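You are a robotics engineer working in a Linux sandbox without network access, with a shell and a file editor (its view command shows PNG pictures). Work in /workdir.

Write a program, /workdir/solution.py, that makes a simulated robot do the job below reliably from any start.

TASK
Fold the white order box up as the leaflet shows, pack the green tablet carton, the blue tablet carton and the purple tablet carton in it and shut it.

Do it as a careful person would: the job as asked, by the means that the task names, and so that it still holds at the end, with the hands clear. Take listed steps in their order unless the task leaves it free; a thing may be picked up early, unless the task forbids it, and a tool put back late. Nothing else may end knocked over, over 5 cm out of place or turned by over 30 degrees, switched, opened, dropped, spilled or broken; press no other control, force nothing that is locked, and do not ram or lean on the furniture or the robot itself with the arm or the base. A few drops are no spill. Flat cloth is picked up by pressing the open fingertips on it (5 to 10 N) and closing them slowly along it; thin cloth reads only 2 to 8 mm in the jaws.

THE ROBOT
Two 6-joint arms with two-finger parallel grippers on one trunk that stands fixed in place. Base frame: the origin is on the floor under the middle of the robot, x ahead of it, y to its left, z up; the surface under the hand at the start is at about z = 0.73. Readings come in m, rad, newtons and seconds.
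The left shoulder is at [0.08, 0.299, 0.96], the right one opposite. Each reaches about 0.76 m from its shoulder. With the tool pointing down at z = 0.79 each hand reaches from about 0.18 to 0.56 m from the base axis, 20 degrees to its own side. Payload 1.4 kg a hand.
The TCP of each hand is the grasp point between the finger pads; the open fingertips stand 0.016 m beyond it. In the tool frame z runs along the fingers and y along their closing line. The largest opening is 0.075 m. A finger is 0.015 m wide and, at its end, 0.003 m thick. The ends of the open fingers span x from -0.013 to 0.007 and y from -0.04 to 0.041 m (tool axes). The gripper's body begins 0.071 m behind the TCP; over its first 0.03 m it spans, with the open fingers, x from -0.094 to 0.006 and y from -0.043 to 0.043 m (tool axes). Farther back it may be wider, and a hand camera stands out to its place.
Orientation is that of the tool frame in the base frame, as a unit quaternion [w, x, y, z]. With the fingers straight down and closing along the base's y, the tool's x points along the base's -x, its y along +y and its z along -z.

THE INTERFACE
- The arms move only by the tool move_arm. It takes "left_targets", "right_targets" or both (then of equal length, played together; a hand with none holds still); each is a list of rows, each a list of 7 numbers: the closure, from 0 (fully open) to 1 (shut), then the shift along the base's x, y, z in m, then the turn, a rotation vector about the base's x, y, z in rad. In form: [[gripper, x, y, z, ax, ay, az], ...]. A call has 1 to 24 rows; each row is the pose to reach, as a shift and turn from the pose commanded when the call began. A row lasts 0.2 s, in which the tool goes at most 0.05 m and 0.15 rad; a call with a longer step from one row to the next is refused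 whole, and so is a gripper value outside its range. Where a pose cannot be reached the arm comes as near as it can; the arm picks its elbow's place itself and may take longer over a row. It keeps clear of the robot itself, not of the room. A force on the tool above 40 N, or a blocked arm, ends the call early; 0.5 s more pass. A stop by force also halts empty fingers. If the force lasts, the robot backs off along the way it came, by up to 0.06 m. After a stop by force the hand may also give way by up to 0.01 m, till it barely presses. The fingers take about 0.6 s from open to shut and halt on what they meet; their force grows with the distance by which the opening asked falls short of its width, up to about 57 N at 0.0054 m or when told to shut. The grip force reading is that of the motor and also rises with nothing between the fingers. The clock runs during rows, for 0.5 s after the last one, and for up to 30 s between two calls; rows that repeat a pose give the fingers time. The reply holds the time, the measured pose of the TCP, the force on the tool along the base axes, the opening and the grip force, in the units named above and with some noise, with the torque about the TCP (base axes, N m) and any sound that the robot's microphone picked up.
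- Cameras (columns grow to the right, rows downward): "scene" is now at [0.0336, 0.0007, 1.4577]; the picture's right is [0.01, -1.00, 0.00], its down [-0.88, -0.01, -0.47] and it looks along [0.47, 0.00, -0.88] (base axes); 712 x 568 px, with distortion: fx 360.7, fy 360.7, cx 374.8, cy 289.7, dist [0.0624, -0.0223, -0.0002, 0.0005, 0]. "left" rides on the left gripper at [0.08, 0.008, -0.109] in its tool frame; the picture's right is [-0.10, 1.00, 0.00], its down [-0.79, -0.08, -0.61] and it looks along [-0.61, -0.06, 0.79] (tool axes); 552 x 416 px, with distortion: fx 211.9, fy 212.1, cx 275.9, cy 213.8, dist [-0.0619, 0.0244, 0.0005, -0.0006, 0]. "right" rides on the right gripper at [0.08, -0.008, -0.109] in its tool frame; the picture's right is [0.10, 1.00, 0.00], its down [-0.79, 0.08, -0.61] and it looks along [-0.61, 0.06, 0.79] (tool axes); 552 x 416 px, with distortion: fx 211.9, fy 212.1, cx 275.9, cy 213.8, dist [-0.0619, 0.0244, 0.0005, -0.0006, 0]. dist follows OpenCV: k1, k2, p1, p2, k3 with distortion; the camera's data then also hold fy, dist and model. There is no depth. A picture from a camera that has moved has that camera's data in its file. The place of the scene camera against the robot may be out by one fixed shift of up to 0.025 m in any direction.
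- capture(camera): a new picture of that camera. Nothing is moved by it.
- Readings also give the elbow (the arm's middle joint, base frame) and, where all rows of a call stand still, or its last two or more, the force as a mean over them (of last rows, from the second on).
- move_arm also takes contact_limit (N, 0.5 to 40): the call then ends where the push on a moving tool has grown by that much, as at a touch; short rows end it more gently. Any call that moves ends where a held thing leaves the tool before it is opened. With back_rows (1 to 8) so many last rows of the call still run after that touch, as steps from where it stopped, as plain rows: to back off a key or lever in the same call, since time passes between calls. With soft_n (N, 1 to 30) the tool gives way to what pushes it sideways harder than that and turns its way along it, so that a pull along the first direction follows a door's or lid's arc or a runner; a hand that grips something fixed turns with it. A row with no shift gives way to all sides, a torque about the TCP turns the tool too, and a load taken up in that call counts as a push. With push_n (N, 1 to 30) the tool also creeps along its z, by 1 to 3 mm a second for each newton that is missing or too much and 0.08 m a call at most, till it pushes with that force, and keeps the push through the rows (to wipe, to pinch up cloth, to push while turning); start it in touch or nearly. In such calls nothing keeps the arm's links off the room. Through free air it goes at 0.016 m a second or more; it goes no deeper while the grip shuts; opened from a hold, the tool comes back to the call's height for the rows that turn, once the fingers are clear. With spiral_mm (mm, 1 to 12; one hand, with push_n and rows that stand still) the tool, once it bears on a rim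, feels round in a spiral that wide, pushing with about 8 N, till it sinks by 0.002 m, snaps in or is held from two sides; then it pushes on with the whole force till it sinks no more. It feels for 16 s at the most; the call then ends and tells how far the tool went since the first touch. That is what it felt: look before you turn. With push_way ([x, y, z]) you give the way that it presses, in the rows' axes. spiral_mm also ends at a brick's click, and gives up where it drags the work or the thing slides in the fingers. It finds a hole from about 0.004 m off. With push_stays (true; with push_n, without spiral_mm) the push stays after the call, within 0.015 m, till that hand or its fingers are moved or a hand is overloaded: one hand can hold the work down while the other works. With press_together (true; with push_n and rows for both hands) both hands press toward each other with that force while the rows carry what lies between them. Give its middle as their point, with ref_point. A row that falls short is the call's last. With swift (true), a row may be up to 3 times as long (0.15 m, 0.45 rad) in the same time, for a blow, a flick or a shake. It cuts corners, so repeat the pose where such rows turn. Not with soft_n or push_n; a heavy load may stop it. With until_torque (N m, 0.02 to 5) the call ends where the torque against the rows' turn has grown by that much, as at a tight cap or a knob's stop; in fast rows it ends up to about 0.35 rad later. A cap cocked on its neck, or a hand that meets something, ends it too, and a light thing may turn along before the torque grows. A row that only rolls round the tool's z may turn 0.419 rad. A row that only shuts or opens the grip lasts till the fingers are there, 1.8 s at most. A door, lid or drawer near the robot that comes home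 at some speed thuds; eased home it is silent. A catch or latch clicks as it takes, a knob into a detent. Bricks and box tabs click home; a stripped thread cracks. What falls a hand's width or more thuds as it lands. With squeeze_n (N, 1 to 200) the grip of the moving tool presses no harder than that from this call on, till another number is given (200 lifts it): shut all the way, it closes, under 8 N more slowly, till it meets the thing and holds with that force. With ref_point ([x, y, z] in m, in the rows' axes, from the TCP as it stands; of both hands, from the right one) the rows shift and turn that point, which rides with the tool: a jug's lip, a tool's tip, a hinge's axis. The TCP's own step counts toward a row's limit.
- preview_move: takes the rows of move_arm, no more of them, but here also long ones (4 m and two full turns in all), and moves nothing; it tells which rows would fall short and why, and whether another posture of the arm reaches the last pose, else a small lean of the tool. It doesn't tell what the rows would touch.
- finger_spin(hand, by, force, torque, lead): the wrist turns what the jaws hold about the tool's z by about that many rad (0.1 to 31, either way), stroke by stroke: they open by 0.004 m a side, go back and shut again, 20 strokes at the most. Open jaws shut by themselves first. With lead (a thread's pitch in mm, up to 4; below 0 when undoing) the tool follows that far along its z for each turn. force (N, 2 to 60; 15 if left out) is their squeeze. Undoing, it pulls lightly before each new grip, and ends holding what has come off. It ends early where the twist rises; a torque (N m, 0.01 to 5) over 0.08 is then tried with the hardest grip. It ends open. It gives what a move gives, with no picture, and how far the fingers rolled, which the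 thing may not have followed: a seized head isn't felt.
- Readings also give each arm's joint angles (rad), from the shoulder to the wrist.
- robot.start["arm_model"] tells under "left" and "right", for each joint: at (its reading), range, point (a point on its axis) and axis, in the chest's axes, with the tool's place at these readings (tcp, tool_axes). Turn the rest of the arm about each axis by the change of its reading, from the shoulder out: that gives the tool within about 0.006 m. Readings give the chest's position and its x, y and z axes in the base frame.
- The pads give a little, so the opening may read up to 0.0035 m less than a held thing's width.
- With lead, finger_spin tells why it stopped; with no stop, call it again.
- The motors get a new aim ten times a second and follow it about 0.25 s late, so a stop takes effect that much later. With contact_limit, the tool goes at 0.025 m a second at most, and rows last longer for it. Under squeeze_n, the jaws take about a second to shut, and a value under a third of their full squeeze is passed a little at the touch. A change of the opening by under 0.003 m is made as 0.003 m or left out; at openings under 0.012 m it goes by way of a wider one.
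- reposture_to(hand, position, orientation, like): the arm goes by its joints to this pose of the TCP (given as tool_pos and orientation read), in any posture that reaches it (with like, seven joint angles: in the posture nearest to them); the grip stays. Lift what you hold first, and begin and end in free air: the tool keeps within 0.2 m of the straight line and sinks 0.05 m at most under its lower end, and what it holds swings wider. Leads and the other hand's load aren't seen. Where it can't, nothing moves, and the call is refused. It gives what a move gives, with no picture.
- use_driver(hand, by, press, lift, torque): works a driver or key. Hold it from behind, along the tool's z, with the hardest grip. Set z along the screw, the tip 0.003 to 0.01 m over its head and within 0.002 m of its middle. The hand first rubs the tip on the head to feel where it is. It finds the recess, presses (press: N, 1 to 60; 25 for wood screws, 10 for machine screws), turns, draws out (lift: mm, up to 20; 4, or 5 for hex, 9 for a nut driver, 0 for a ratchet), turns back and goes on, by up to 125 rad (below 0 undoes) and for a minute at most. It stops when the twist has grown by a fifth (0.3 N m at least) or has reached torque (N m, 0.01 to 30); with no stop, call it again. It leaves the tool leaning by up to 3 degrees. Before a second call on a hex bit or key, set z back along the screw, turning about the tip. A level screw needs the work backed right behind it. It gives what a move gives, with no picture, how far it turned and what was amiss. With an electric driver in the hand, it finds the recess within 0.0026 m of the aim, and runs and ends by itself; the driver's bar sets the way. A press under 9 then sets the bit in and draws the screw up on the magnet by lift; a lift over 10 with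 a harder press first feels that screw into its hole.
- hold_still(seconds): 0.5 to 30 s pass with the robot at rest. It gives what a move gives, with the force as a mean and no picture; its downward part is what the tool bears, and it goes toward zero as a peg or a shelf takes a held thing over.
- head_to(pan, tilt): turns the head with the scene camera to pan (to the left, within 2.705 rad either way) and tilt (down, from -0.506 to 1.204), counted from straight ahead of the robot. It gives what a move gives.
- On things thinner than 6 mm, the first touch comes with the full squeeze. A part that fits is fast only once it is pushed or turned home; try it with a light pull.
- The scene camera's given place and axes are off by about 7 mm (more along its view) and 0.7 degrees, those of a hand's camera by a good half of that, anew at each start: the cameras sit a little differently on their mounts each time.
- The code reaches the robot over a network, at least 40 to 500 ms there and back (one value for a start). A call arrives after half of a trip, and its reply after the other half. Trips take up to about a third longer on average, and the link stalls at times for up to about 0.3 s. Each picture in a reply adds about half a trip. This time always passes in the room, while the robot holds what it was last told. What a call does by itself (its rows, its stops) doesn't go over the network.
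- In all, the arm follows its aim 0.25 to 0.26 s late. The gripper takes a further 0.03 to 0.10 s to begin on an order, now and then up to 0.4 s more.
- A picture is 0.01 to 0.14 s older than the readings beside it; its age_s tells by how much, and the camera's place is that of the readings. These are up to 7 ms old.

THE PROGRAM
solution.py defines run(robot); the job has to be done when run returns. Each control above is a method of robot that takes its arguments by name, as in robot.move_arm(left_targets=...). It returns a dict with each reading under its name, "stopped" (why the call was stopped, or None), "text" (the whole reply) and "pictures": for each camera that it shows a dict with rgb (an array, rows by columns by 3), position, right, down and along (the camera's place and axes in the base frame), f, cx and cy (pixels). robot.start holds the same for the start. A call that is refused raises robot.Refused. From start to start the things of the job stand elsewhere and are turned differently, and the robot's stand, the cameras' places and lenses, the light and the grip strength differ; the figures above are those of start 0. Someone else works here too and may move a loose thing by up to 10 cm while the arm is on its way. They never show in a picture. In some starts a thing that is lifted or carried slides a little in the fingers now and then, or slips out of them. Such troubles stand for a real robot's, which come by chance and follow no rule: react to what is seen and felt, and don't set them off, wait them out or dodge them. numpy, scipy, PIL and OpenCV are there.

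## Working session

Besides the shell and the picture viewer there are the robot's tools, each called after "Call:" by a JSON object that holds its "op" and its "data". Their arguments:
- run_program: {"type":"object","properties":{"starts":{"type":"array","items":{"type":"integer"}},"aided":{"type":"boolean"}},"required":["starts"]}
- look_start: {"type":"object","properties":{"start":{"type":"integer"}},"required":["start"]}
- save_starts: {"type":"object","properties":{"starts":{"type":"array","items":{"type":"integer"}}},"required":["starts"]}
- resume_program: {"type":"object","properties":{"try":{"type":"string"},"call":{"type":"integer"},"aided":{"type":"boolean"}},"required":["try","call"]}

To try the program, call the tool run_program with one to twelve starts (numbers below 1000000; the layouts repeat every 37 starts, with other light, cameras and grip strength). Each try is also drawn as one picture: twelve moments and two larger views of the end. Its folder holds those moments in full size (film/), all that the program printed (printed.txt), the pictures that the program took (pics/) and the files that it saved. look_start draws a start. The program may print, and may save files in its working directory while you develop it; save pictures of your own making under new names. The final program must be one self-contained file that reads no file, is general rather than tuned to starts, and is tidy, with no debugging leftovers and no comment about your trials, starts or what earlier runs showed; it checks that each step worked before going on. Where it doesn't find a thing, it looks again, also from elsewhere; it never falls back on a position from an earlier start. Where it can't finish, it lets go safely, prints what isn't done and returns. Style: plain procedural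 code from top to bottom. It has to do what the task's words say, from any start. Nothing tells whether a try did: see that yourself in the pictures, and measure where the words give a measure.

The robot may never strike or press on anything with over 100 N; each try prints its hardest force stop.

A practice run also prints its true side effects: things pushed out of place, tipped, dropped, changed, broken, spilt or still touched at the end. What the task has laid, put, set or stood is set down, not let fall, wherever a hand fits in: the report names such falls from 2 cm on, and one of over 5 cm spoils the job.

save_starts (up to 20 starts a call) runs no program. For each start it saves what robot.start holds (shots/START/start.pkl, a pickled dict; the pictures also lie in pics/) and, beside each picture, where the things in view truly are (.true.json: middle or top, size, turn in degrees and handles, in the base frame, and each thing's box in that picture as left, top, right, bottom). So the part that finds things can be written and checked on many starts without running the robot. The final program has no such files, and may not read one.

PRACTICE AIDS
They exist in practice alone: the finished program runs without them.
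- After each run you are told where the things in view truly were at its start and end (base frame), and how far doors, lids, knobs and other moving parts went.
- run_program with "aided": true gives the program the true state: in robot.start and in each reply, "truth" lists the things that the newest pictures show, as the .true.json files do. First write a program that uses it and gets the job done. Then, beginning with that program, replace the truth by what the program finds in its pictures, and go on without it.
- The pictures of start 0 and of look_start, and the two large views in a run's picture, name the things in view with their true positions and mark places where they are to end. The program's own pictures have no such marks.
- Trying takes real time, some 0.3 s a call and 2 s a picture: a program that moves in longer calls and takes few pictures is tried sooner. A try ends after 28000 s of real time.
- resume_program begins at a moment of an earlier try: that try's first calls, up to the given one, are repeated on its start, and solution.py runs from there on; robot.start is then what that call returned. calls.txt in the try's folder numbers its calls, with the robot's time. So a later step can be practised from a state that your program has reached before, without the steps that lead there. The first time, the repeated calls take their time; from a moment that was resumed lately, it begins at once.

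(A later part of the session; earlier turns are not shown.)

```bash
cd /workdir && cat c6.py && cat dev.py && cat x2.py
```

```text
# ---------------------------------------------------------------- handling the cartons

STATION = np.array([0.39, 0])      # about where both hands can work on the box
PLACES_INSIDE = (-50, 0, 50)


def carton_grip(place, facing, z, jaws):
    return straddle(crease_frame(place, (0, 0), (0, 1), facing), 0, z, 0, jaws)


def carton_outline(hand, facing, place=ORIGIN):
    return {hand: [carton_grip(place, facing, z, 60) for z in (6, 62)]}


def grip_ease(hand, places):
    """For each place, how well the hand takes a carton there, and the facing for that."""
    values = np.array([ease(carton_outline(hand, facing), places) for facing in (1, -1)])
    return values.max(0), 1 - 2 * values.argmax(0)


def take_from_memory(name):
    """Where a carton lies; it is looked for if that isn't known. From here on it no longer counts as being in the way."""
    if name in S.cartons:
        return S.cartons.pop(name)
    for view in side_views():
        inside_box = [(place_inside(S.mean[BOX], x, 1), 0.03) for x in PLACES_INSIDE if 'front' in S.done]
        for centre, reach in [(np.array([0.4, 0, 0]), 0.6)] + inside_box:
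            place = find_carton(view, name, centre, reach)
            if place is not None:
                return place
    raise Stuck(f"the {name} carton can't be seen")


def see_carton(hand, name, place, goal):
    """Bring the hand to the goal near a carton and find the carton from there."""
    travel(hand, goal)
    view = picture(hand)
    seen = find_carton(view, name, place, 0.03, 30)
    if seen is None:
        seen = find_carton(view, name, place, 0.14)
    note('carton', name, 'q%.2f' % S.quality, seen is not None and carton_error(name, seen))  #dev
    if seen is None:
        raise Moved
    return seen


def free_table(places, box):
    """How far a carton at each of the places would be from the table's edge, the box and other things."""
    points = np.concatenate([places[..., :2], 0 * places[..., :1] + TABLE], -1)
    things = np.minimum(look_up(S.room, points), carton_distance(points)) - 0.05
    from_box = look_up(ndimage.distance_transform_edt(~covered_by(panel_corners(S.mean[BOX]))) * CELL, points) - 0.045
    return np.minimum(np.minimum(things, look_up(S.footing, points) - 0.045), from_box if box else 1)


def table_places(turns):
    return np.stack(np.meshgrid(np.arange(0.19, 0.6, 0.015), np.arange(-0.6, 0.6, 0.015), turns), -1).reshape(-1, 3)


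def draw_nearer(name, place):
    """Drag a carton that no hand can grip to where one can."""
    leanings = np.array([about(UP, a) @ about([0, 1, 0], lean) @ about(UP, b - a) @ DOWN
                         for lean in (8, 20, 32, 44, 54) for a in range(0, 360, 20) for b in range(0, 360, 20)])
    top = np.array([0, 0, 1000 * CARTON_TOP])
    hand = max(HANDS, key=lambda hand: drag_ease(hand, on_box(place, *top), leanings).max())
    goals = table_places([place[2]])
    cost = np.linalg.norm(goals - place, axis=1) + 20 * np.maximum(-free_table(np.linspace(place, goals, 12)[2:], True), 0).mean(0)
    cost += 0.1 * lack(grip_ease(hand, goals)[0]) + (free_table(goals, False) < 0)
    goal = goals[cost.argmin()]
    eases = np.minimum(*(drag_ease(hand, on_box(end, *top), leanings) for end in (place, goal)))
    if cost.min() > 1 or eases.max() < 0.05:
        raise Stuck(f"the {name} carton is out of reach")
    R = leanings[(np.minimum(eases, AMPLE) - 0.1 * leanings[:, 2, 2]).argmax()]
    note('draw', name, hand, goal.round(2), round(cost.min(), 2), round(eases.max(), 2), R[:, 2].round(2))  #dev
    rest(other(hand))
    seen = see_carton(hand, name, place, waypoint(on_box(place, *top) + 0.07 * UP, R, OPEN))
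    if apart(seen, place) < 0.04:
        drag(hand, np.array([on_box(p, *top) for p in np.linspace(seen, goal, 8)]), [R] * 8)
        seen = see_carton(hand, name, np.r_[goal[:2], seen[2]], S.aim[hand])
    S.cartons[name] = seen
    raise Moved


def pick_up(hand, name, place, facing):
    rest(other(hand))
    seen = see_carton(hand, name, place, carton_grip(place, facing, 62, OPEN))
    if apart(seen, place) > 0.035:
        S.cartons[name] = seen
        raise Moved
    go(hand, carton_grip(seen, facing, 62, 60), carton_grip(seen, facing, 25, 60), free=True)
    settle(hand)
    go(hand, carton_grip(seen, facing, 6 + 3 * over_box(seen), 60))
    if not 34 < grip(hand, S.aim[hand], 25) < 44:
        raise Halted
    go(hand, raised(S.aim[hand], 0.018))


def carry(hand, goal):
    """Take the held carton to the goal waypoint by the lowest route that keeps clear of everything."""
    start, things = S.aim[hand], box_points(S.mean[BOX])
    things = np.vstack([things, [on_box(c, x, 0, 20) for c in S.cartons.values() for x in (-25, 25)] or things])
    detours = [[changed(end, p=np.array([x, y, start.p[2]]))] for x in (0.25, 0.28, 0.31)
               for y in np.linspace(start.p[1], goal.p[1], 5) for end in (start, goal)]
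    routes = []
    for detour in [[]] + detours:
        p, R = joint_route(hand, *(joints_for(hand, w.p, w.R) for w in [start, *detour, goal]))
        below = ((np.linalg.norm(p[:, None, :2] - things[:, :2], axis=-1) < 0.075) * (things[:, 2] - TABLE)).max(1)
        p[:, 2] = TABLE + TIP[2] + np.maximum(below + 0.016, 0.024)
        centres, radii = spheres(hand, p, R, 40)
        clear = [np.minimum((look_up(S.room, centres + height * UP) - radii).min(-1), look_up(S.room, p + height * UP) - 0.03) > 0.012
                 for height in HEIGHTS]
        p[:, 2] = ndimage.maximum_filter1d(p[:, 2] + HEIGHTS[np.argmax(clear, 0)], 3)
        room = min(joint_margin(joints_for(hand, p, R)).min() - 0.05, from_plate(*spheres(hand, p, R, 40)).min(), look_up(S.footing, p).min())
        if room > 0.01 or not detour:
            routes.append((p[:, 2].max() + p[:, 2].mean() + 0.001 * len(p), p, R))
    _, p, R = min(routes, key=lambda route: route[0])
    note('carry at', round((p[:, 2].max() - TABLE - TIP[2]) * 1000))  #dev
    go(hand, *[changed(start, p=p, R=R) for p, R in zip(p, R)], goal, free=True)
    if opening(hand) < 30:
        raise Halted


def set_down(hand, place, facing, z):
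    go(hand, carton_grip(place, facing, z + 18, 0), free=True)
    settle(hand)
    go(hand, carton_grip(place, facing, z + 4, 0), step=0.008)
    go(hand, *[carton_grip(place, facing, z + 4, 46)] * 3, carton_grip(place, facing, 62, 46), carton_grip(place, facing, 62, OPEN), squeeze_n=200)


def out_of_the_way(places):
    """How far places are from where the blank lies and where it will be turned about."""
    return np.minimum(np.minimum(*(np.linalg.norm(places[..., :2] - centre, axis=-1) for centre in (STATION, S.mean[:2]))), 0.37)


def park(name):
    """Move a carton one step toward a spot where it isn't in the way of the folding; tells whether it may stay."""
    place = take_from_memory(name)
    spots = table_places(np.arange(0, 180, 30))
    spots = spots[free_table(spots, False) > 0]
    eases = {hand: grip_ease(hand, spots)[0] for hand in HANDS}
    worth = {hand: out_of_the_way(spots) - 0.03 * lack(eases[hand]) - (free_table(spots, True) < 0) for hand in HANDS}
    takers = [hand for hand in HANDS if grip_ease(hand, place)[0] > ENOUGH - 0.02]
    best = max(HANDS, key=lambda hand: min(worth[hand].max(), 0.29) + 0.03 * (hand in takers))
    note('park', name, round(out_of_the_way(place), 2), takers, {h: round(worth[h].max(), 2) for h in HANDS})  #dev
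    if out_of_the_way(place) > min(worth[best].max() - 0.03, 0.3) or not takers and np.linalg.norm(place[:2] - STATION) > 0.2:
        S.cartons[name] = place
        return True
    if not takers:
        draw_nearer(name, place)
    hand = best if best in takers else takers[0]
    spot = spots[((worth[hand] if hand == best else np.minimum(*eases.values())) - 0.2 * np.hypot(*(spots - place)[:, :2].T)).argmax()]
    facing = grip_ease(hand, place)[1][0]
    spot[2] += 180 * (grip_ease(hand, spot)[1][0] != facing)
    note('to', hand, spot.round(2))  #dev
    pick_up(hand, name, place, facing)
    carry(hand, carton_grip(spot, facing, 26, 0))
    set_down(hand, spot, facing, 3 * over_box(spot))
    S.cartons[name] = see_carton(hand, name, spot, S.aim[hand])
    return hand == best


def place_inside(box, x, end):
    return np.r_[on_box(box, x, 2, 0)[:2], box[2] + 90 * end]


def lies_inside(place):
    x, y, degrees = in_box_frame(place)
    return abs(x) < 63 and abs(y - 2) < 17 and abs(abs(degrees) - 90) < 15


def pack(name):
    """Move a carton one step toward its place in the box; tells whether it is seen to lie there."""
    place = take_from_memory(name)
    if not lies_inside(place):
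        facings = {hand: facing[0] for hand in HANDS for value, facing in [grip_ease(hand, place)] if value > ENOUGH - 0.02}
        if not facings:
            draw_nearer(name, place)
        S.cartons[name] = place
        hand, x, end = bring([way(name + ' carton', None, (hand, x, end), carton_outline(hand, facings[hand], place_inside(ORIGIN, x, end)))
                              for hand in facings for x in PLACES_INSIDE if x not in S.packed for end in (1, -1)]).arguments
        facing, source = facings[hand], S.cartons.pop(name)
        pick_up(hand, name, source, facing)
        carry(hand, carton_grip(place_inside(S.mean[BOX], x, end), facing, 58, 0))
        box_seen, place = look(picture(hand)), place_inside(S.mean[BOX], x, end)
        if not box_seen or ease(carton_outline(hand, facing), place)[0] < 0.05:
            carry(hand, carton_grip(source, facing, 26, 0))
            set_down(hand, source, facing, 0)
            S.cartons[name] = source
            find_box()
            return False
        go(hand, carton_grip(place, facing, 58, 0), free=True)
        set_down(hand, place, facing, 3)
        look(picture(hand))
        place = see_carton(hand, name, place, S.aim[hand])
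    if not lies_inside(place):
        S.cartons[name] = place
        return False
    S.packed.add(min(PLACES_INSIDE, key=lambda x: abs(x - in_box_frame(place)[0])))
    return True


def for_each_carton(step):
    for name in BANDS:
        keep_trying(lambda: step(name), 10, f"the {name} carton couldn't be moved")


# ---------------------------------------------------------------- the job

def wake(robot):
    S.robot, S.reply = robot, robot.start
    S.mean, S.cov = np.zeros(47), np.zeros((47, 47))
    S.done, S.tried, S.packed, S.cartons, S.clicks = set(), set(), set(), {}, 0
    S.room, S.footing = np.ones((2, 2, 2)), np.ones((2, 2))
    expect(slice(0, 3), [0.4, 0, 0], [0.3, 0.3, 180])
    expect(SCENE, 0, [0.012] * 3 + [0.009] * 3)
    S.sent, S.aim, S.last_q, S.heading, S.lag, S.lag_cov, S.mount, S.mount_score, S.mount_looks = ({} for _ in range(9))
    for hand in HANDS:
        # The joints may be off by degrees, but in such a way that the TCP is off by millimetres only.
        J = pose_for(hand, joints_for(hand, SHOULDER[hand] * [6, 0.4, 0.85], DOWN))[2][:3]
        information = np.diag(np.radians([1, 2.5, 2.5, 2.5, 1.8, 3.5]) ** -2) + J.T @ J / 0.005 ** 2
        lasting = slice(ARM[hand].start, ARM[hand].start + 6)
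        S.cov[lasting, lasting] = np.linalg.inv(information)
        S.aim[hand] = waypoint(UP, DOWN, min(opening(hand), OPEN))
        forget_aim(hand)
        S.heading[hand] = np.zeros(6)
        S.lag[hand] = np.array([[0, friction] for friction in (0.004, 0.02, 0.014, 0.018, 0.012, 0.012)])
        S.lag_cov[hand] = np.array([np.diag([0.004, 0.005]) ** 2] * 6)
        S.mount_score[hand], S.mount_looks[hand] = np.zeros(len(MOUNT_SHIFTS)), 0


def get_bearings():
    """Find the box, the cartons and the free table, with all three cameras agreeing on where they are."""
    rest(*HANDS)
    S.reply = S.robot.head_to(pan=0, tilt=1.05)
    for calibrated in (False, True):
        view = look(picture('scene')) if calibrated else None
        view = view or find_box()
        places = {name: find_carton(view, name, np.array([0.45, 0, 0]), 0.5) for name in BANDS}
        S.cartons = {name: place for name, place in places.items() if place is not None}
        survey(view)
        for hand in HANDS * (not calibrated):
            points = np.array([on_box(S.mean[BOX], 0, y, 20) for y in (-30, 20, 70, 120)])
            travel(hand, over_point(hand, points[drag_ease(hand, points).argmax()]))
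            look(picture(hand))
            rest(hand)
    return True


def run(robot):
    wake(robot)
    try:
        keep_trying(get_bearings, 3, "the table couldn't be looked over")
        for_each_carton(park)
        work_through(flap_ways('right side', 'left side'), 'sides')
        work_through(ear_ways(), 'ears')
        work_through(flap_ways('wall top') + upright_ways(), 'hem and the sides')
        work_through(front_ways(), 'front wall')
        work_through(flap_ways('right lid wing', 'left lid wing', 'lid flap'), "lid's wings and flap")
        for_each_carton(pack)
        keep_trying(shut_box, 20, "the lid didn't stay shut")
        print('The box is folded, packed and shut.')
    except (Stuck, robot.Refused) as trouble:
        let_go_of_all()
        for hand in HANDS:
            with suppress(Halted):
                rest(hand)
        print(f'Not finished: {trouble}. The box is not shut and holds {len(S.packed)} of the 3 cartons.')
import sys, pickle, time, traceback, zlib
np.set_printoptions(precision=4,suppress=True,linewidth=200,legacy='1.25')
OUT=open('log.txt','w'); LOG=[]; TRUTH={}; RESUME=None; UNTIL=99; SIMT=2400
#RES
AB=dict(zip(NAMES[1:],'Rs Ls Rfe Lfe Rbe Lbe fw wt iw bw lid Rw Lw fl'.split()))
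def log(*a): print(*a,file=OUT,flush=True)
def tr(n): return tr('wall top')+tr('inner wall') if n=='hem' else round(TRUTH[n]['now']) if n in TRUTH else 0
def tangles(): return ' '.join(f'{a}{tr(n)}' for n,a in AB.items() if abs(tr(n))>1)
def note(*a): log('     ',*[f'{AB.get(x,x)}={tr(x)}' if isinstance(x,str) and (x in AB or x=='hem') else x for x in a])
def front_truth(): return '%d/%d/%d S%d/%d E%d/%d'%tuple(tr(n) for n in('front wall','wall top','inner wall','right side','left side','right front ear','left front ear'))
def lid_truth():
    if not TRUTH: return ''
    S.robot.capture(camera='scene'); b=TRUTH['box']
    return ' '.join(f'{a}{tr(n)}' for n,a in AB.items() if a in('bw','lid','fl'))+' %s'%np.r_[(b['centre'][:2]-S.mean[:2])@about(UP,S.mean[2])[:2,:2]*1000,b['tilt']].round()
def carton_error(name,p):
    t=TRUTH.get(name+' tablet carton'); return np.r_[(p[:2]-t['centre'][:2])*1000,wrap(p[2]-t['yaw']),t['foot_top_z'][1]*1000-747].round() if t else p.round(3)
def snap(): return zlib.compress(pickle.dumps({k:({h:np.float16(x-x.max()) for h,x in v.items()} if k=='mount_score' else np.float16(np.minimum(v,.2)) if k=='room' else v) for k,v in vars(S).items() if k not in('robot','reply')}))
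def mark(tag): LOG.append(dict(what='mark',tag=tag,t=S.reply['t'],call=S.robot.n,snap=snap(),truth=dict(TRUTH))); log('== MARK',tag,'call',S.robot.n,'t',round(S.reply['t']),S.mean[:3].round(2),tangles())
class Spy:
    def __init__(s,r): s.r=r; s.start=r.start; s.Refused=r.Refused; s.n=0; s.last=None; s.take(r.start)
    def take(s,r):
        for t in r.get('truth') or []: TRUTH[t['name'].replace('white order box','').strip() or 'box']=t
    def __getattr__(s,name):
        def call(**k):
            if S.reply['t']>SIMT and not getattr(Spy,'late',0): Spy.late=1; raise KeyboardInterrupt('time')
            r=getattr(s.r,name)(**k); s.n+=1; s.take(r)
            LOG.append(dict(what=name,call=s.n,args=k,tr={n:tr(n) for n in AB},box=TRUTH.get('box'),**{a:b for a,b in r.items() if a not in('pictures','truth')}))
            if name=='capture': LOG[-1]['pic']={a:b for a,b in r['pictures'][k['camera']].items() if a!='rgb'}
            if name=='move_arm':
                extra=[l[:150] for l in r['text'].split('\n') if not l.startswith(('stops so far','stopped','t:','left_','right_','chest','head','left joints','right joints'))]
                msg=((r['stopped'] or '')[:90],extra)
                if (msg[0] and 'left the tool' not in msg[0] or extra) and str(msg)[:50]!=s.last: log('   !!',s.n,[f.name for f in traceback.extract_stack() if f.name not in('call','go')][-1],*msg)
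                s.last=str(msg)[:50]
            return r
        return call
_cf=command_for
def command_for(hand,w):
    q=joints_for(hand,w.p,w.R)-joint_error(hand)
    if joint_margin(q)<-.03 and getattr(Spy,'warned',-99)<S.robot.n-15: Spy.warned=S.robot.n; log('   RANGE',S.robot.n,hand,q.round(2))
    return _cf(hand,w)
_look=look
def look(view,*a,**k):
    pre=(S.mean.copy(),S.cov.copy()); v0={x:getattr(view,x) for x in('at','R','pivot','link','camera')}; v=_look(view,*a,**k); b=TRUTH.get('box')
    err='' if not b else '%s'%np.r_[(S.mean[:2]-b['centre'][:2])*1000,wrap(S.mean[2]-b['yaw'])].round(); un=a[0] if a and a[0] else {}
    log('  look',S.robot.n,view.camera[0],'q%.2f'%S.quality,err or S.mean[:3].round(3),' '.join(f'{s}{angle(n):.0f}'+(f'/{tr(n)}' if b else '') for n,s in AB.items() if n in un or ('hem' in un and s in('wt','iw')) or (b and abs(angle(n)-tr(n))>7)))
    LOG.append(dict(what='look',call=S.robot.n,a=a,k=k,pre=pre,post=S.mean.copy(),q=S.quality,view0=v0,view=v and {x:getattr(v,x) for x in('at','R','pivot')},truth=dict(TRUTH)))
    return v
_fc=find_carton
def find_carton(view,*a):
    r=_fc(view,*a); LOG.append(dict(what='carton',call=S.robot.n,a=a,view={x:getattr(view,x) for x in('at','R','pivot','camera')},box=S.mean[BOX].copy(),r=r,q=S.quality,truth=dict(TRUTH))); return r
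def stages():
    return [lambda: keep_trying(get_bearings,3,'bearings'), lambda: for_each_carton(park), lambda: work_through(flap_ways('right side', 'left side'),'sides'),
            lambda: work_through(ear_ways(),'ears'), lambda: work_through(flap_ways('wall top') + upright_ways(),'hem'), lambda: work_through(front_ways(),'front'),
            lambda: work_through(flap_ways('right lid wing', 'left lid wing', 'lid flap'),'wings'), lambda: for_each_carton(pack),
            lambda: keep_trying(shut_box,20,'lid')]
def run(robot):
    wake(Spy(robot)); first=0
    global RESUME,SIMT
    if RESUME:
        RESUME=RESUME[min(RESUME,key=lambda t:abs(t-robot.start['t']))]; SIMT+=robot.start['t']
        d=pickle.loads(zlib.decompress(RESUME[0])); d['mount_score']={h:np.float64(x) for h,x in d['mount_score'].items()}; d['room']=np.float32(d['room']); vars(S).update(d); S.robot.n=RESUME[1]; TRUTH.update({**RESUME[2],**TRUTH}); first=RESUME[3]+1
    try:
        for i,f in enumerate(stages()):
            if first<=i<=UNTIL: f(); mark(i)
    except BaseException: log('Error '+' < '.join(f'{f.name}:{f.lineno}' for f in traceback.extract_tb(sys.exc_info()[2])[::-1][:6])+' '+repr(sys.exc_info()[1])[:200])
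    finally: log('END',S.reply['t'],tangles()); pickle.dump(LOG,open('log.pkl','wb'))

_rp=ridge_pose; _tl=tuck_lid
def tuck_lid(holder,side):
    global ridge_pose
    bad=not hasattr(S,'sab') and int(S.robot.start['left_tool_pos'][0]*1e4)%3==0; S.sab=1
    if bad: note('SABOTAGE'); ridge_pose=lambda box,side,fold,bend,push,pinch,far,deep:_rp(box,side,fold,min(bend,50),push,min(pinch,1),far,deep)
    try: _tl(holder,side)
    finally: ridge_pose=_rp
```

```bash
cd /workdir && cat c4.py
```

```text
# ---------------------------------------------------------------- getting about

ORIGIN = np.zeros(3)
REST = {hand: np.array([1.25 * s, -0.1, 1.85, 1.3, 0, 0]) for hand, s in zip(HANDS, (1, -1))}
ENOUGH, AMPLE = 0.1, 0.24         # comfort, counted like a joint's distance from its limit in rad


def tool_axes(z, x):
    x = x - z * dot(x, z)[..., None]
    x = x / np.linalg.norm(x, axis=-1, keepdims=True)
    return np.stack([x, np.cross(z, x), z], -1)


def from_plate(centres, radii):
    """How far spheres keep from the plate that the arms stand on."""
    return (np.stack([centres[..., 0] - 0.17, centres[..., 2] - 0.89, abs(centres[..., 1]) - 0.44]) - radii).max(0)


def comfort(hand, p, R, load):
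    """The least room that the joints and the arm have along each of many paths (rows of poses)."""
    q = joints_for(hand, p, R)
    least = joint_margin(q).min(-1)
    rows = least > 0.05
    p, R, q, load = p[rows], R[rows], q[rows], np.broadcast_to(load, q.shape)[rows]
    centres, radii = spheres(hand, p, R, 60)
    room = np.minimum(from_plate(centres, radii), look_up(S.room, centres) - radii) - 0.012
    room = np.minimum(room, 2 * (carton_distance(centres) - radii)).min(-1)
    room = np.minimum(room, (centres[..., 2] - radii - TABLE - 0.01)[..., 6:].min(-1))
    footing = look_up(S.footing, centres[..., :2, :]).min(-1) + (load[..., 2] > -5)
    least[rows] = np.minimum(least[rows], ENOUGH + np.minimum(5 * np.minimum(room, footing), joint_margin(q + give(hand, q, load))).min(-1))
    return least


def ease(paths, places):
    """The comfort of the hands' paths, laid out round the origin, when moved to each of the places (x, y, turn)."""
    places = np.reshape(places, (-1, 3))
    T = about(UP, places[:, 2])[:, None]
    least = np.full(len(places), 1.0)
    for hand, path in paths.items():
        rows = least > 0.05
        p, R, load = (np.array([getattr(w, part) for w in path]) for part in ('p', 'R', 'load'))
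        p = (T[rows] @ p[..., None])[..., 0] + places[rows, None] * [1, 1, 0]
        load = (T[rows, None] @ load.reshape(-1, 2, 3, 1)).reshape(*p.shape[:2], 6)
        least[rows] = np.minimum(least[rows], comfort(hand, p, T[rows] @ R, load))
    return least


def box_points(box):
    """Points all over the box's panels."""
    corners = panel_corners(box)
    return np.vstack([c.mean(0) + (np.vstack([c, (c + np.roll(c, 1, 0)) / 2]) - c.mean(0)) * share for c in corners for share in (1, 0.5)])


def joint_route(hand, *stops):
    """The TCP's poses on the way through the stops, which are joint angles."""
    q = np.vstack([np.linspace(a, b, 2 + int(abs(b - a).max() / 0.13))[1:] for a, b in zip(stops, stops[1:])])
    return pose_for(hand, np.vstack([stops[0], q]))[:2]


def travel(hand, goal):
    """Bring a free hand to the goal by the lowest route that keeps clear of everything."""
    def lifted(w, height):
        w = raised(w, max(0, height - (w.p + w.R @ TIP)[2]))
        nearer = w.p + np.outer(np.arange(0, 0.3, 0.02), (SHOULDER[hand] - w.p) * [1, 1, 0])
        q = joints_for(hand, nearer, w.R[None])
        return np.clip(q[np.argmax(np.minimum(joint_margin(q), 0.1))], JOINT_LOW + 0.06, JOINT_HIGH - 0.06)

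    def room_on(route):
        centres, radii = spheres(hand, *route)
        box = box_points(S.mean[BOX])
        return min((look_up(S.room, centres) - radii).min(), from_plate(centres, radii).min() + 0.02,
                   gap((centres, radii), spheres(other(hand), *pose(other(hand)))).min(),
                   gap((centres, radii), (box, np.zeros(len(box)))).min(), 0.025)

    if step_count(S.aim[hand], goal, 0.04, 0.3) > 1:
        ends = [(lifted(S.aim[hand], height), lifted(goal, height)) for height in (0.82, 0.86, 0.9, 0.94)]
        routes = [joint_route(hand, a, b) for a, b in ends]
        routes += [joint_route(hand, a, np.r_[a[0], REST[hand][1:]], np.r_[b[0], REST[hand][1:]], b) for a, b in ends[::2]]
        rooms = np.array([room_on(route) for route in routes])
        path = [changed(raised(goal, 0), p=p, R=R) for p, R in zip(*routes[np.argmax(rooms > rooms.max() - 0.004)])]
        if rooms.max() < 0.01: note('tight travel', hand, rooms.round(3))  #dev
        go(hand, changed(path[0], jaws=S.aim[hand].jaws), *path[1:], goal, step=0.04, swing=0.14, free=True, squeeze_n=200)
    else:
        go(hand, goal, free=True, squeeze_n=200)
    if np.linalg.norm(pose(hand)[0] - goal.p) > 0.04:
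        raise Halted


def at_rest(hand):
    return abs(read_joints(hand) - REST[hand]).max() < 0.25


def rest(*hands):
    for hand in hands:
        if not at_rest(hand):
            travel(hand, waypoint(*pose_for(hand, REST[hand])[:2], OPEN, at=ORIGIN))


def let_go(hand):
    """After a halt: set a held carton down, open the jaws and draw the hand back along its fingers."""
    for attempt in range(4):
        try:
            forget_aim(hand)
            if S.aim[hand].jaws == 0 and opening(hand) > 30 and attempt == 0:
                go(hand, raised(S.aim[hand], TABLE + TIP[2] + 0.01 - S.aim[hand].p[2]), step=0.008)
                forget_aim(hand)
            here = changed(S.aim[hand], jaws=min(opening(hand) + 25, OPEN) if opening(hand) > 1.5 else 0)
            go(hand, here, here, changed(here, p=here.p + 0.015 * UP - 0.035 * here.R[:, 2]), squeeze_n=200)
            return
        except Halted:
            pass


def let_go_of_all():
    for hand in sorted(HANDS, key=lambda hand: abs(S.aim[hand].load[2])):
        if not at_rest(hand):
            let_go(hand)
    loosen(0.01, 3)


def side_views():
    """Pictures of the table from the scene camera and then from the hands, one after the other."""
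    rest(*HANDS)
    yield picture('scene')
    for hand in HANDS:
        for share in (1, 0.3, -0.4):
            travel(hand, waypoint(*pose_for(hand, REST[hand] * [share, 1, 1, 1, 1, 1])[:2], OPEN, at=ORIGIN))
            yield picture(hand)
        rest(hand)


def find_box():
    """Look for the box all over the table."""
    for view in side_views():
        expect(slice(0, 3), [0.4, 0, S.mean[2]], [0.3, 0.3, 180])
        view = look(view, reach=0.25, turns=range(-180, 180, 4))
        if view:
            return view
    raise Stuck("the box can't be seen")


def see_box(hand, unsure=None):
    if not look(picture(hand), unsure):
        find_box()
        raise Moved


def approach(hand, goal, unsure=None):
    """Bring a hand near the box and make sure that the box is still there."""
    before = S.mean[:3].copy()
    travel(hand, goal)
    see_box(hand, unsure)
    if apart(before, S.mean) > 0.03:
        raise Moved


def crease_frame(box, crease, way, facing):
    """A vertical plane across a crease: its origin, the way outward, and the way to the hand's camera."""
    out = about(UP, box[2]) @ np.array([*way, 0])
    return SimpleNamespace(origin=on_box(box, *crease, 0), out=out, along=facing * np.cross(UP, out))


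def straddle(frame, r, z, tilt, jaws, finger=0, force=(0, 0), bears=None, squeeze=0):
    """The jaws across a crease, with one fingertip (1 outer, -1 inner) r mm outward and z mm over the table.

    A positive tilt leans the hand inward. The force (outward, up) acts on that fingertip, or at `bears`
    between the two; the jaws are told to shut by `squeeze` mm more than they can.
    """
    R = tool_axes(sind(tilt) * frame.out - cosd(tilt) * UP, frame.along)
    half = R[:, 1] * np.sign(R[:, 1] @ frame.out) * jaws / 2000
    middle = frame.origin + (r * frame.out + z * UP) / 1000 - finger * half
    lever = (finger if bears is None else bears) * half
    return waypoint(middle + lever, R, jaws - squeeze, force[0] * frame.out + force[1] * UP, TIP + lever @ R)


def fingertip(hand, frame, finger):
    """Where one fingertip is in a crease's plane (mm outward, mm up)."""
    p, R = pose(hand)
    tip = p + R @ TIP + finger * R[:, 1] * np.sign(R[:, 1] @ frame.out) * opening(hand) / 2000 - frame.origin
    return np.array([tip @ frame.out, tip[2]]) * 1000


def grip(hand, w, force):
    """Shut the jaws at the waypoint and tell how far apart they stay."""
    go(hand, changed(w, jaws=0), squeeze_n=force)
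    wait(1)
    note('grip', round(opening(hand), 1))  #dev
    return opening(hand)


# ---------------------------------------------------------------- dragging a thing with a fingertip

def leaning_axes(hand, points):
    """The hand's axes for pressing on the points; it leans the more the farther they are."""
    back = (SHOULDER[hand] - points) * [1, 1, 0]
    far = np.linalg.norm(back, axis=-1, keepdims=True)
    lean = np.interp(far, (0.38, 0.53, 0.66), (0, 30, 50))
    return tool_axes(-sind(lean) * back / far - cosd(lean) * UP, np.cross(UP, back) * np.sign(SHOULDER[hand][1]))


def drag_ease(hand, points, R=None):
    """How well the hand presses on each of the points, or on one point with each of the axes R."""
    R = (leaning_axes(hand, points) if R is None else R)[:, None].repeat(2, 1)
    return comfort(hand, points[..., None, :] + [[0, 0, 0], [0, 0, 0.06]] - R @ TIP, R, np.array([0, 0, -6.0, 0, 0, 0]))


def over_point(hand, point):
    return waypoint(point + 0.07 * UP, leaning_axes(hand, point), OPEN)


def drag(hand, points, axes):
    """Press the shut fingers on the first point and draw what lies under them through the others."""
    first, last = waypoint(points[0], axes[0], 0), waypoint(points[-1], axes[-1], 0)
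    go(hand, *[raised(first, 0.07)] * 2, raised(first, 0.01), free=True)
    ahead = np.gradient(points, axis=0)
    pulls = 3.5 * ahead / (np.linalg.norm(ahead, axis=1, keepdims=True) + 1e-9)
    pulls[-1] = 0
    go(hand, first, waypoint(points[0], first.R, 0, -6 * UP),
       *[waypoint(point, R, 0, pull - 6 * UP) for point, R, pull in zip(points, axes, pulls)], step=0.01)
    go(hand, last, raised(last, 0.07), raised(last, 0.07, jaws=OPEN))


# ---------------------------------------------------------------- bringing the box to where a job can be done

WALLS = {'right side': ((86.5, 0), (1, 0)), 'left side': ((-86.5, 0), (-1, 0)), 'front wall': ((0, -53), (0, -1))}
BALANCE = (0, 44, 3)       # the point by which the flat blank is dragged


def wall_grip(box, name, facing, z, jaws, r=0):
    return straddle(crease_frame(box, *WALLS[name], facing), r, z, 0, jaws)


def grip_outline(hand, name, facing):
    return {hand: [wall_grip(ORIGIN, name, facing, z, 45) for z in (17, 60)]}


def from_here(places):
    """A planned row of places, made to begin where the box truly is."""
    return places + np.linspace(1, 0, len(places))[:, None] * (S.mean[:3] - places[0])


def slide_box(hand, name, facing, places=None):
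    """Take the box by a standing wall, which sets that wall upright, and slide it through the places."""
    lean, z = 20 * cosd(angle(name)), 24 if S.packed else 17
    approach(hand, wall_grip(S.mean[BOX], name, facing, 60, OPEN, lean))
    box = S.mean[:3].copy()
    places = [box] if places is None else from_here(places)
    go(hand, wall_grip(box, name, facing, 60, 45, lean), wall_grip(box, name, facing, z, 45, lean), free=True)
    held = 1 < grip(hand, wall_grip(box, name, facing, z, 0), 40) < 14
    if held:
        box = places[-1]
        go(hand, *[wall_grip(place, name, facing, z + 1, 0) for place in places], wall_grip(box, name, facing, z, 0), step=0.015)
    go(hand, *[wall_grip(box, name, facing, z, 45, lean)] * 3, wall_grip(box, name, facing, 60, 45, lean),
       wall_grip(box, name, facing, 60, OPEN, lean), squeeze_n=200)
    expect(slice(0, 3), box, [0.006, 0.006, 3])
    if held and 'front' not in S.done:
        expect(FOLD[name], 82, 2)
        S.done.add('upright ' + name)
    see_box(hand)


def drag_box(hand, places):
    approach(hand, over_point(hand, on_box(places[0], *BALANCE)))
    points = np.array([on_box(place, *BALANCE) for place in from_here(places)])
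    drag(hand, points, leaning_axes(hand, points))
    expect(slice(0, 3), places[-1], [0.015, 0.015, 8])
    see_box(hand)


def spread_out(points, places):
    """Points given for the box at the origin, with the box at each of the places."""
    return points @ about(UP, -places[:, 2]) + places[:, None] * [1, 1, 0]


def lying_ease(places):
    """How well the box would lie at each place: on the table and clear of other things."""
    points = box_points(np.r_[ORIGIN, S.mean[3:17]])
    points = spread_out(points[np.unique((points[:, :2] / 0.02).round(), axis=0, return_index=True)[1]], places)
    room = np.minimum(np.minimum(look_up(S.room, points), carton_distance(points)) - 0.01, points[..., 0] - 0.12).min(1)
    spine = spread_out(np.array([on_box(ORIGIN, 0, y, 0) for y in (0, 70, 150)]), places)
    return ENOUGH + 5 * np.minimum(room, (look_up(S.footing, spine) - [0.02, 0.02, -0.04]).min(1))


def way(job, action, arguments, paths, turn=None):
    """One way of doing a job: what to call, the hands' paths round the box, and about how the box has to be turned."""
    return SimpleNamespace(job=job, action=action, arguments=arguments, paths=paths, turn=turn, tries=0)


def way_ease(way, places):
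    value = np.zeros(len(places))
    rows = abs(wrap(places[:, 2] - way.turn)) < 35 if way.turn is not None else value == 0
    value[rows] = ease(way.paths, places[rows])
    return value


def lack(value):
    return np.where(value > ENOUGH, np.maximum(AMPLE - value, 0) / (AMPLE - ENOUGH), np.inf)


def first_leg(ways):
    """The first leg of the cheapest trip to a place where one of the ways is open.

    Gives how to hold the box and the places to lead it through, or None if it had best stay.
    """
    axes = [at + 0.02 * np.arange(min(int((low - at) / 0.02), 0) - 1, max(int((high - at) / 0.02), 0) + 2)
            for at, low, high in zip(S.mean, (0.24, -0.3), (0.6, 0.3))]
    grid = np.stack(np.meshgrid(*axes, S.mean[2] + np.arange(0, 360, 15), indexing='ij'), -1)
    places, number = grid.reshape(-1, 3), np.arange(grid.size // 3).reshape(grid.shape[:3])
    start = abs(places - S.mean[:3]).sum(1).argmin()
    lying = lying_ease(places)
    lying += np.maximum(ENOUGH + 0.05 - lying[start], 0) * (np.linalg.norm((places - S.mean[:3])[:, :2], axis=1) < 0.09)
    allowed = np.intersect1d(np.flatnonzero(lying > ENOUGH), number[1:-1, 1:-1])

    holds = [(hand, name, facing) for hand in HANDS for name in WALLS if angle(name) > 50 and (name in S.done or 'front' in S.done)
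             for facing in (1, -1)] + [(hand, None, None) for hand in HANDS if not S.packed]
    edges = []
    for layer, (hand, name, facing) in enumerate(holds, 1):
        cost = np.full(len(places), np.inf)
        value = (ease(grip_outline(hand, name, facing), places[allowed]) if name else
                 drag_ease(hand, spread_out(on_box(ORIGIN, *BALANCE)[None], places[allowed])[:, 0]))
        cost[allowed] = (0.4 if name else 1) * (1 + 2 * lack(value + 0.02) + 2 * lack(lying[allowed]))
        held, offset = np.flatnonzero(cost < np.inf), layer * len(places)
        edges += [(held, held + offset, cost[held] + (14 if name else 30)), (held + offset, held, cost[held])]
        for step in np.argwhere(np.ones((3, 3, 3))) - 1:
            if step.any() and (name or not step[2]):
                beside = np.roll(number, step, (0, 1, 2)).ravel()[held]
                edges.append((held + offset, beside + offset, cost[beside] * np.linalg.norm(step)))
    source, target, cost = map(np.concatenate, zip(*edges))
    size = (len(holds) + 1) * len(places)
    graph = sparse.csr_matrix((cost[cost < np.inf], (source[cost < np.inf], target[cost < np.inf])), (size, size))
    cost, previous = dijkstra(graph, indices=start, return_predecessors=True)

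    ends = np.flatnonzero(cost[:len(places)] < np.inf)
    lacks = {}
    for way in ways:
        lacks[way.job] = np.minimum(lacks.get(way.job, np.inf), lack(way_ease(way, places[ends])))
    lacks = np.array(list(lacks.values()))
    total = cost[ends] + 40 * lacks.min(0) + 8 * lack(lying[ends]) + np.minimum(40 * lacks, 22).sum(0) - np.minimum(40 * lacks.min(0), 22)
    if total.min() == np.inf:
        raise Stuck('there is no room for the ' + ways[0].job)
    route = [ends[total.argmin()]]
    while route[0] != start:
        route.insert(0, previous[route[0]])
    note('plan', ways[0].job, round(total.min()), places[route[-1]].round(2), 'legs', sum(n < len(places) for n in route) - 1)  #dev
    if len(route) > 1:
        leg = places[np.array(route[1:[node < len(places) for node in route].index(True, 1)]) % len(places)]
        leg[:, 2] = np.unwrap(leg[:, 2], period=360)
        for _ in range(2):
            leg[1:-1] = (leg[:-2] + 2 * leg[1:-1] + leg[2:]) / 4
        return holds[route[1] // len(places) - 1], leg


def bring(ways):
    """Give the best of the ways if the box lies well for it; else move the box one leg on and raise Moved."""
    values = [way_ease(way, S.mean[None, :3])[0] for way in ways]
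    leg = first_leg(ways) if max(values) < AMPLE - 0.05 else None
    if not leg:
        best = np.argmax([value - 0.05 * way.tries if value > ENOUGH else -np.inf for way, value in zip(ways, values)])
        note('way', ways[best].arguments, round(values[best], 2))  #dev
        return ways[best]
    (hand, name, facing), places = leg
    note('leg', hand, name and name + '.', facing, places[-1].round(2))  #dev
    rest(other(hand))
    if name:
        slide_box(hand, name, facing, places)
    else:
        drag_box(hand, places)
    raise Moved


def keep_trying(step, tries, complaint):
    """Repeat a step until it tells that its job is done."""
    for _ in range(tries):
        try:
            if step():
                return
        except Moved:
            pass
        except Halted:
            let_go_of_all()
    raise Stuck(complaint)


def work_through(ways, what):
    """Do each of the jobs that the ways stand for, until it is seen to be done."""
    def step():
        if not jobs <= S.done:
            way = bring([way for way in ways if way.job not in S.done])
            way.tries += 1
            rest(*[hand for hand in HANDS if hand not in way.paths])
            if way.action(*way.arguments):
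                S.done.add(way.job)
        return jobs <= S.done

    jobs = {way.job for way in ways}
    keep_trying(step, 10 + 6 * len(jobs), f"the {what} didn't stay folded")
```

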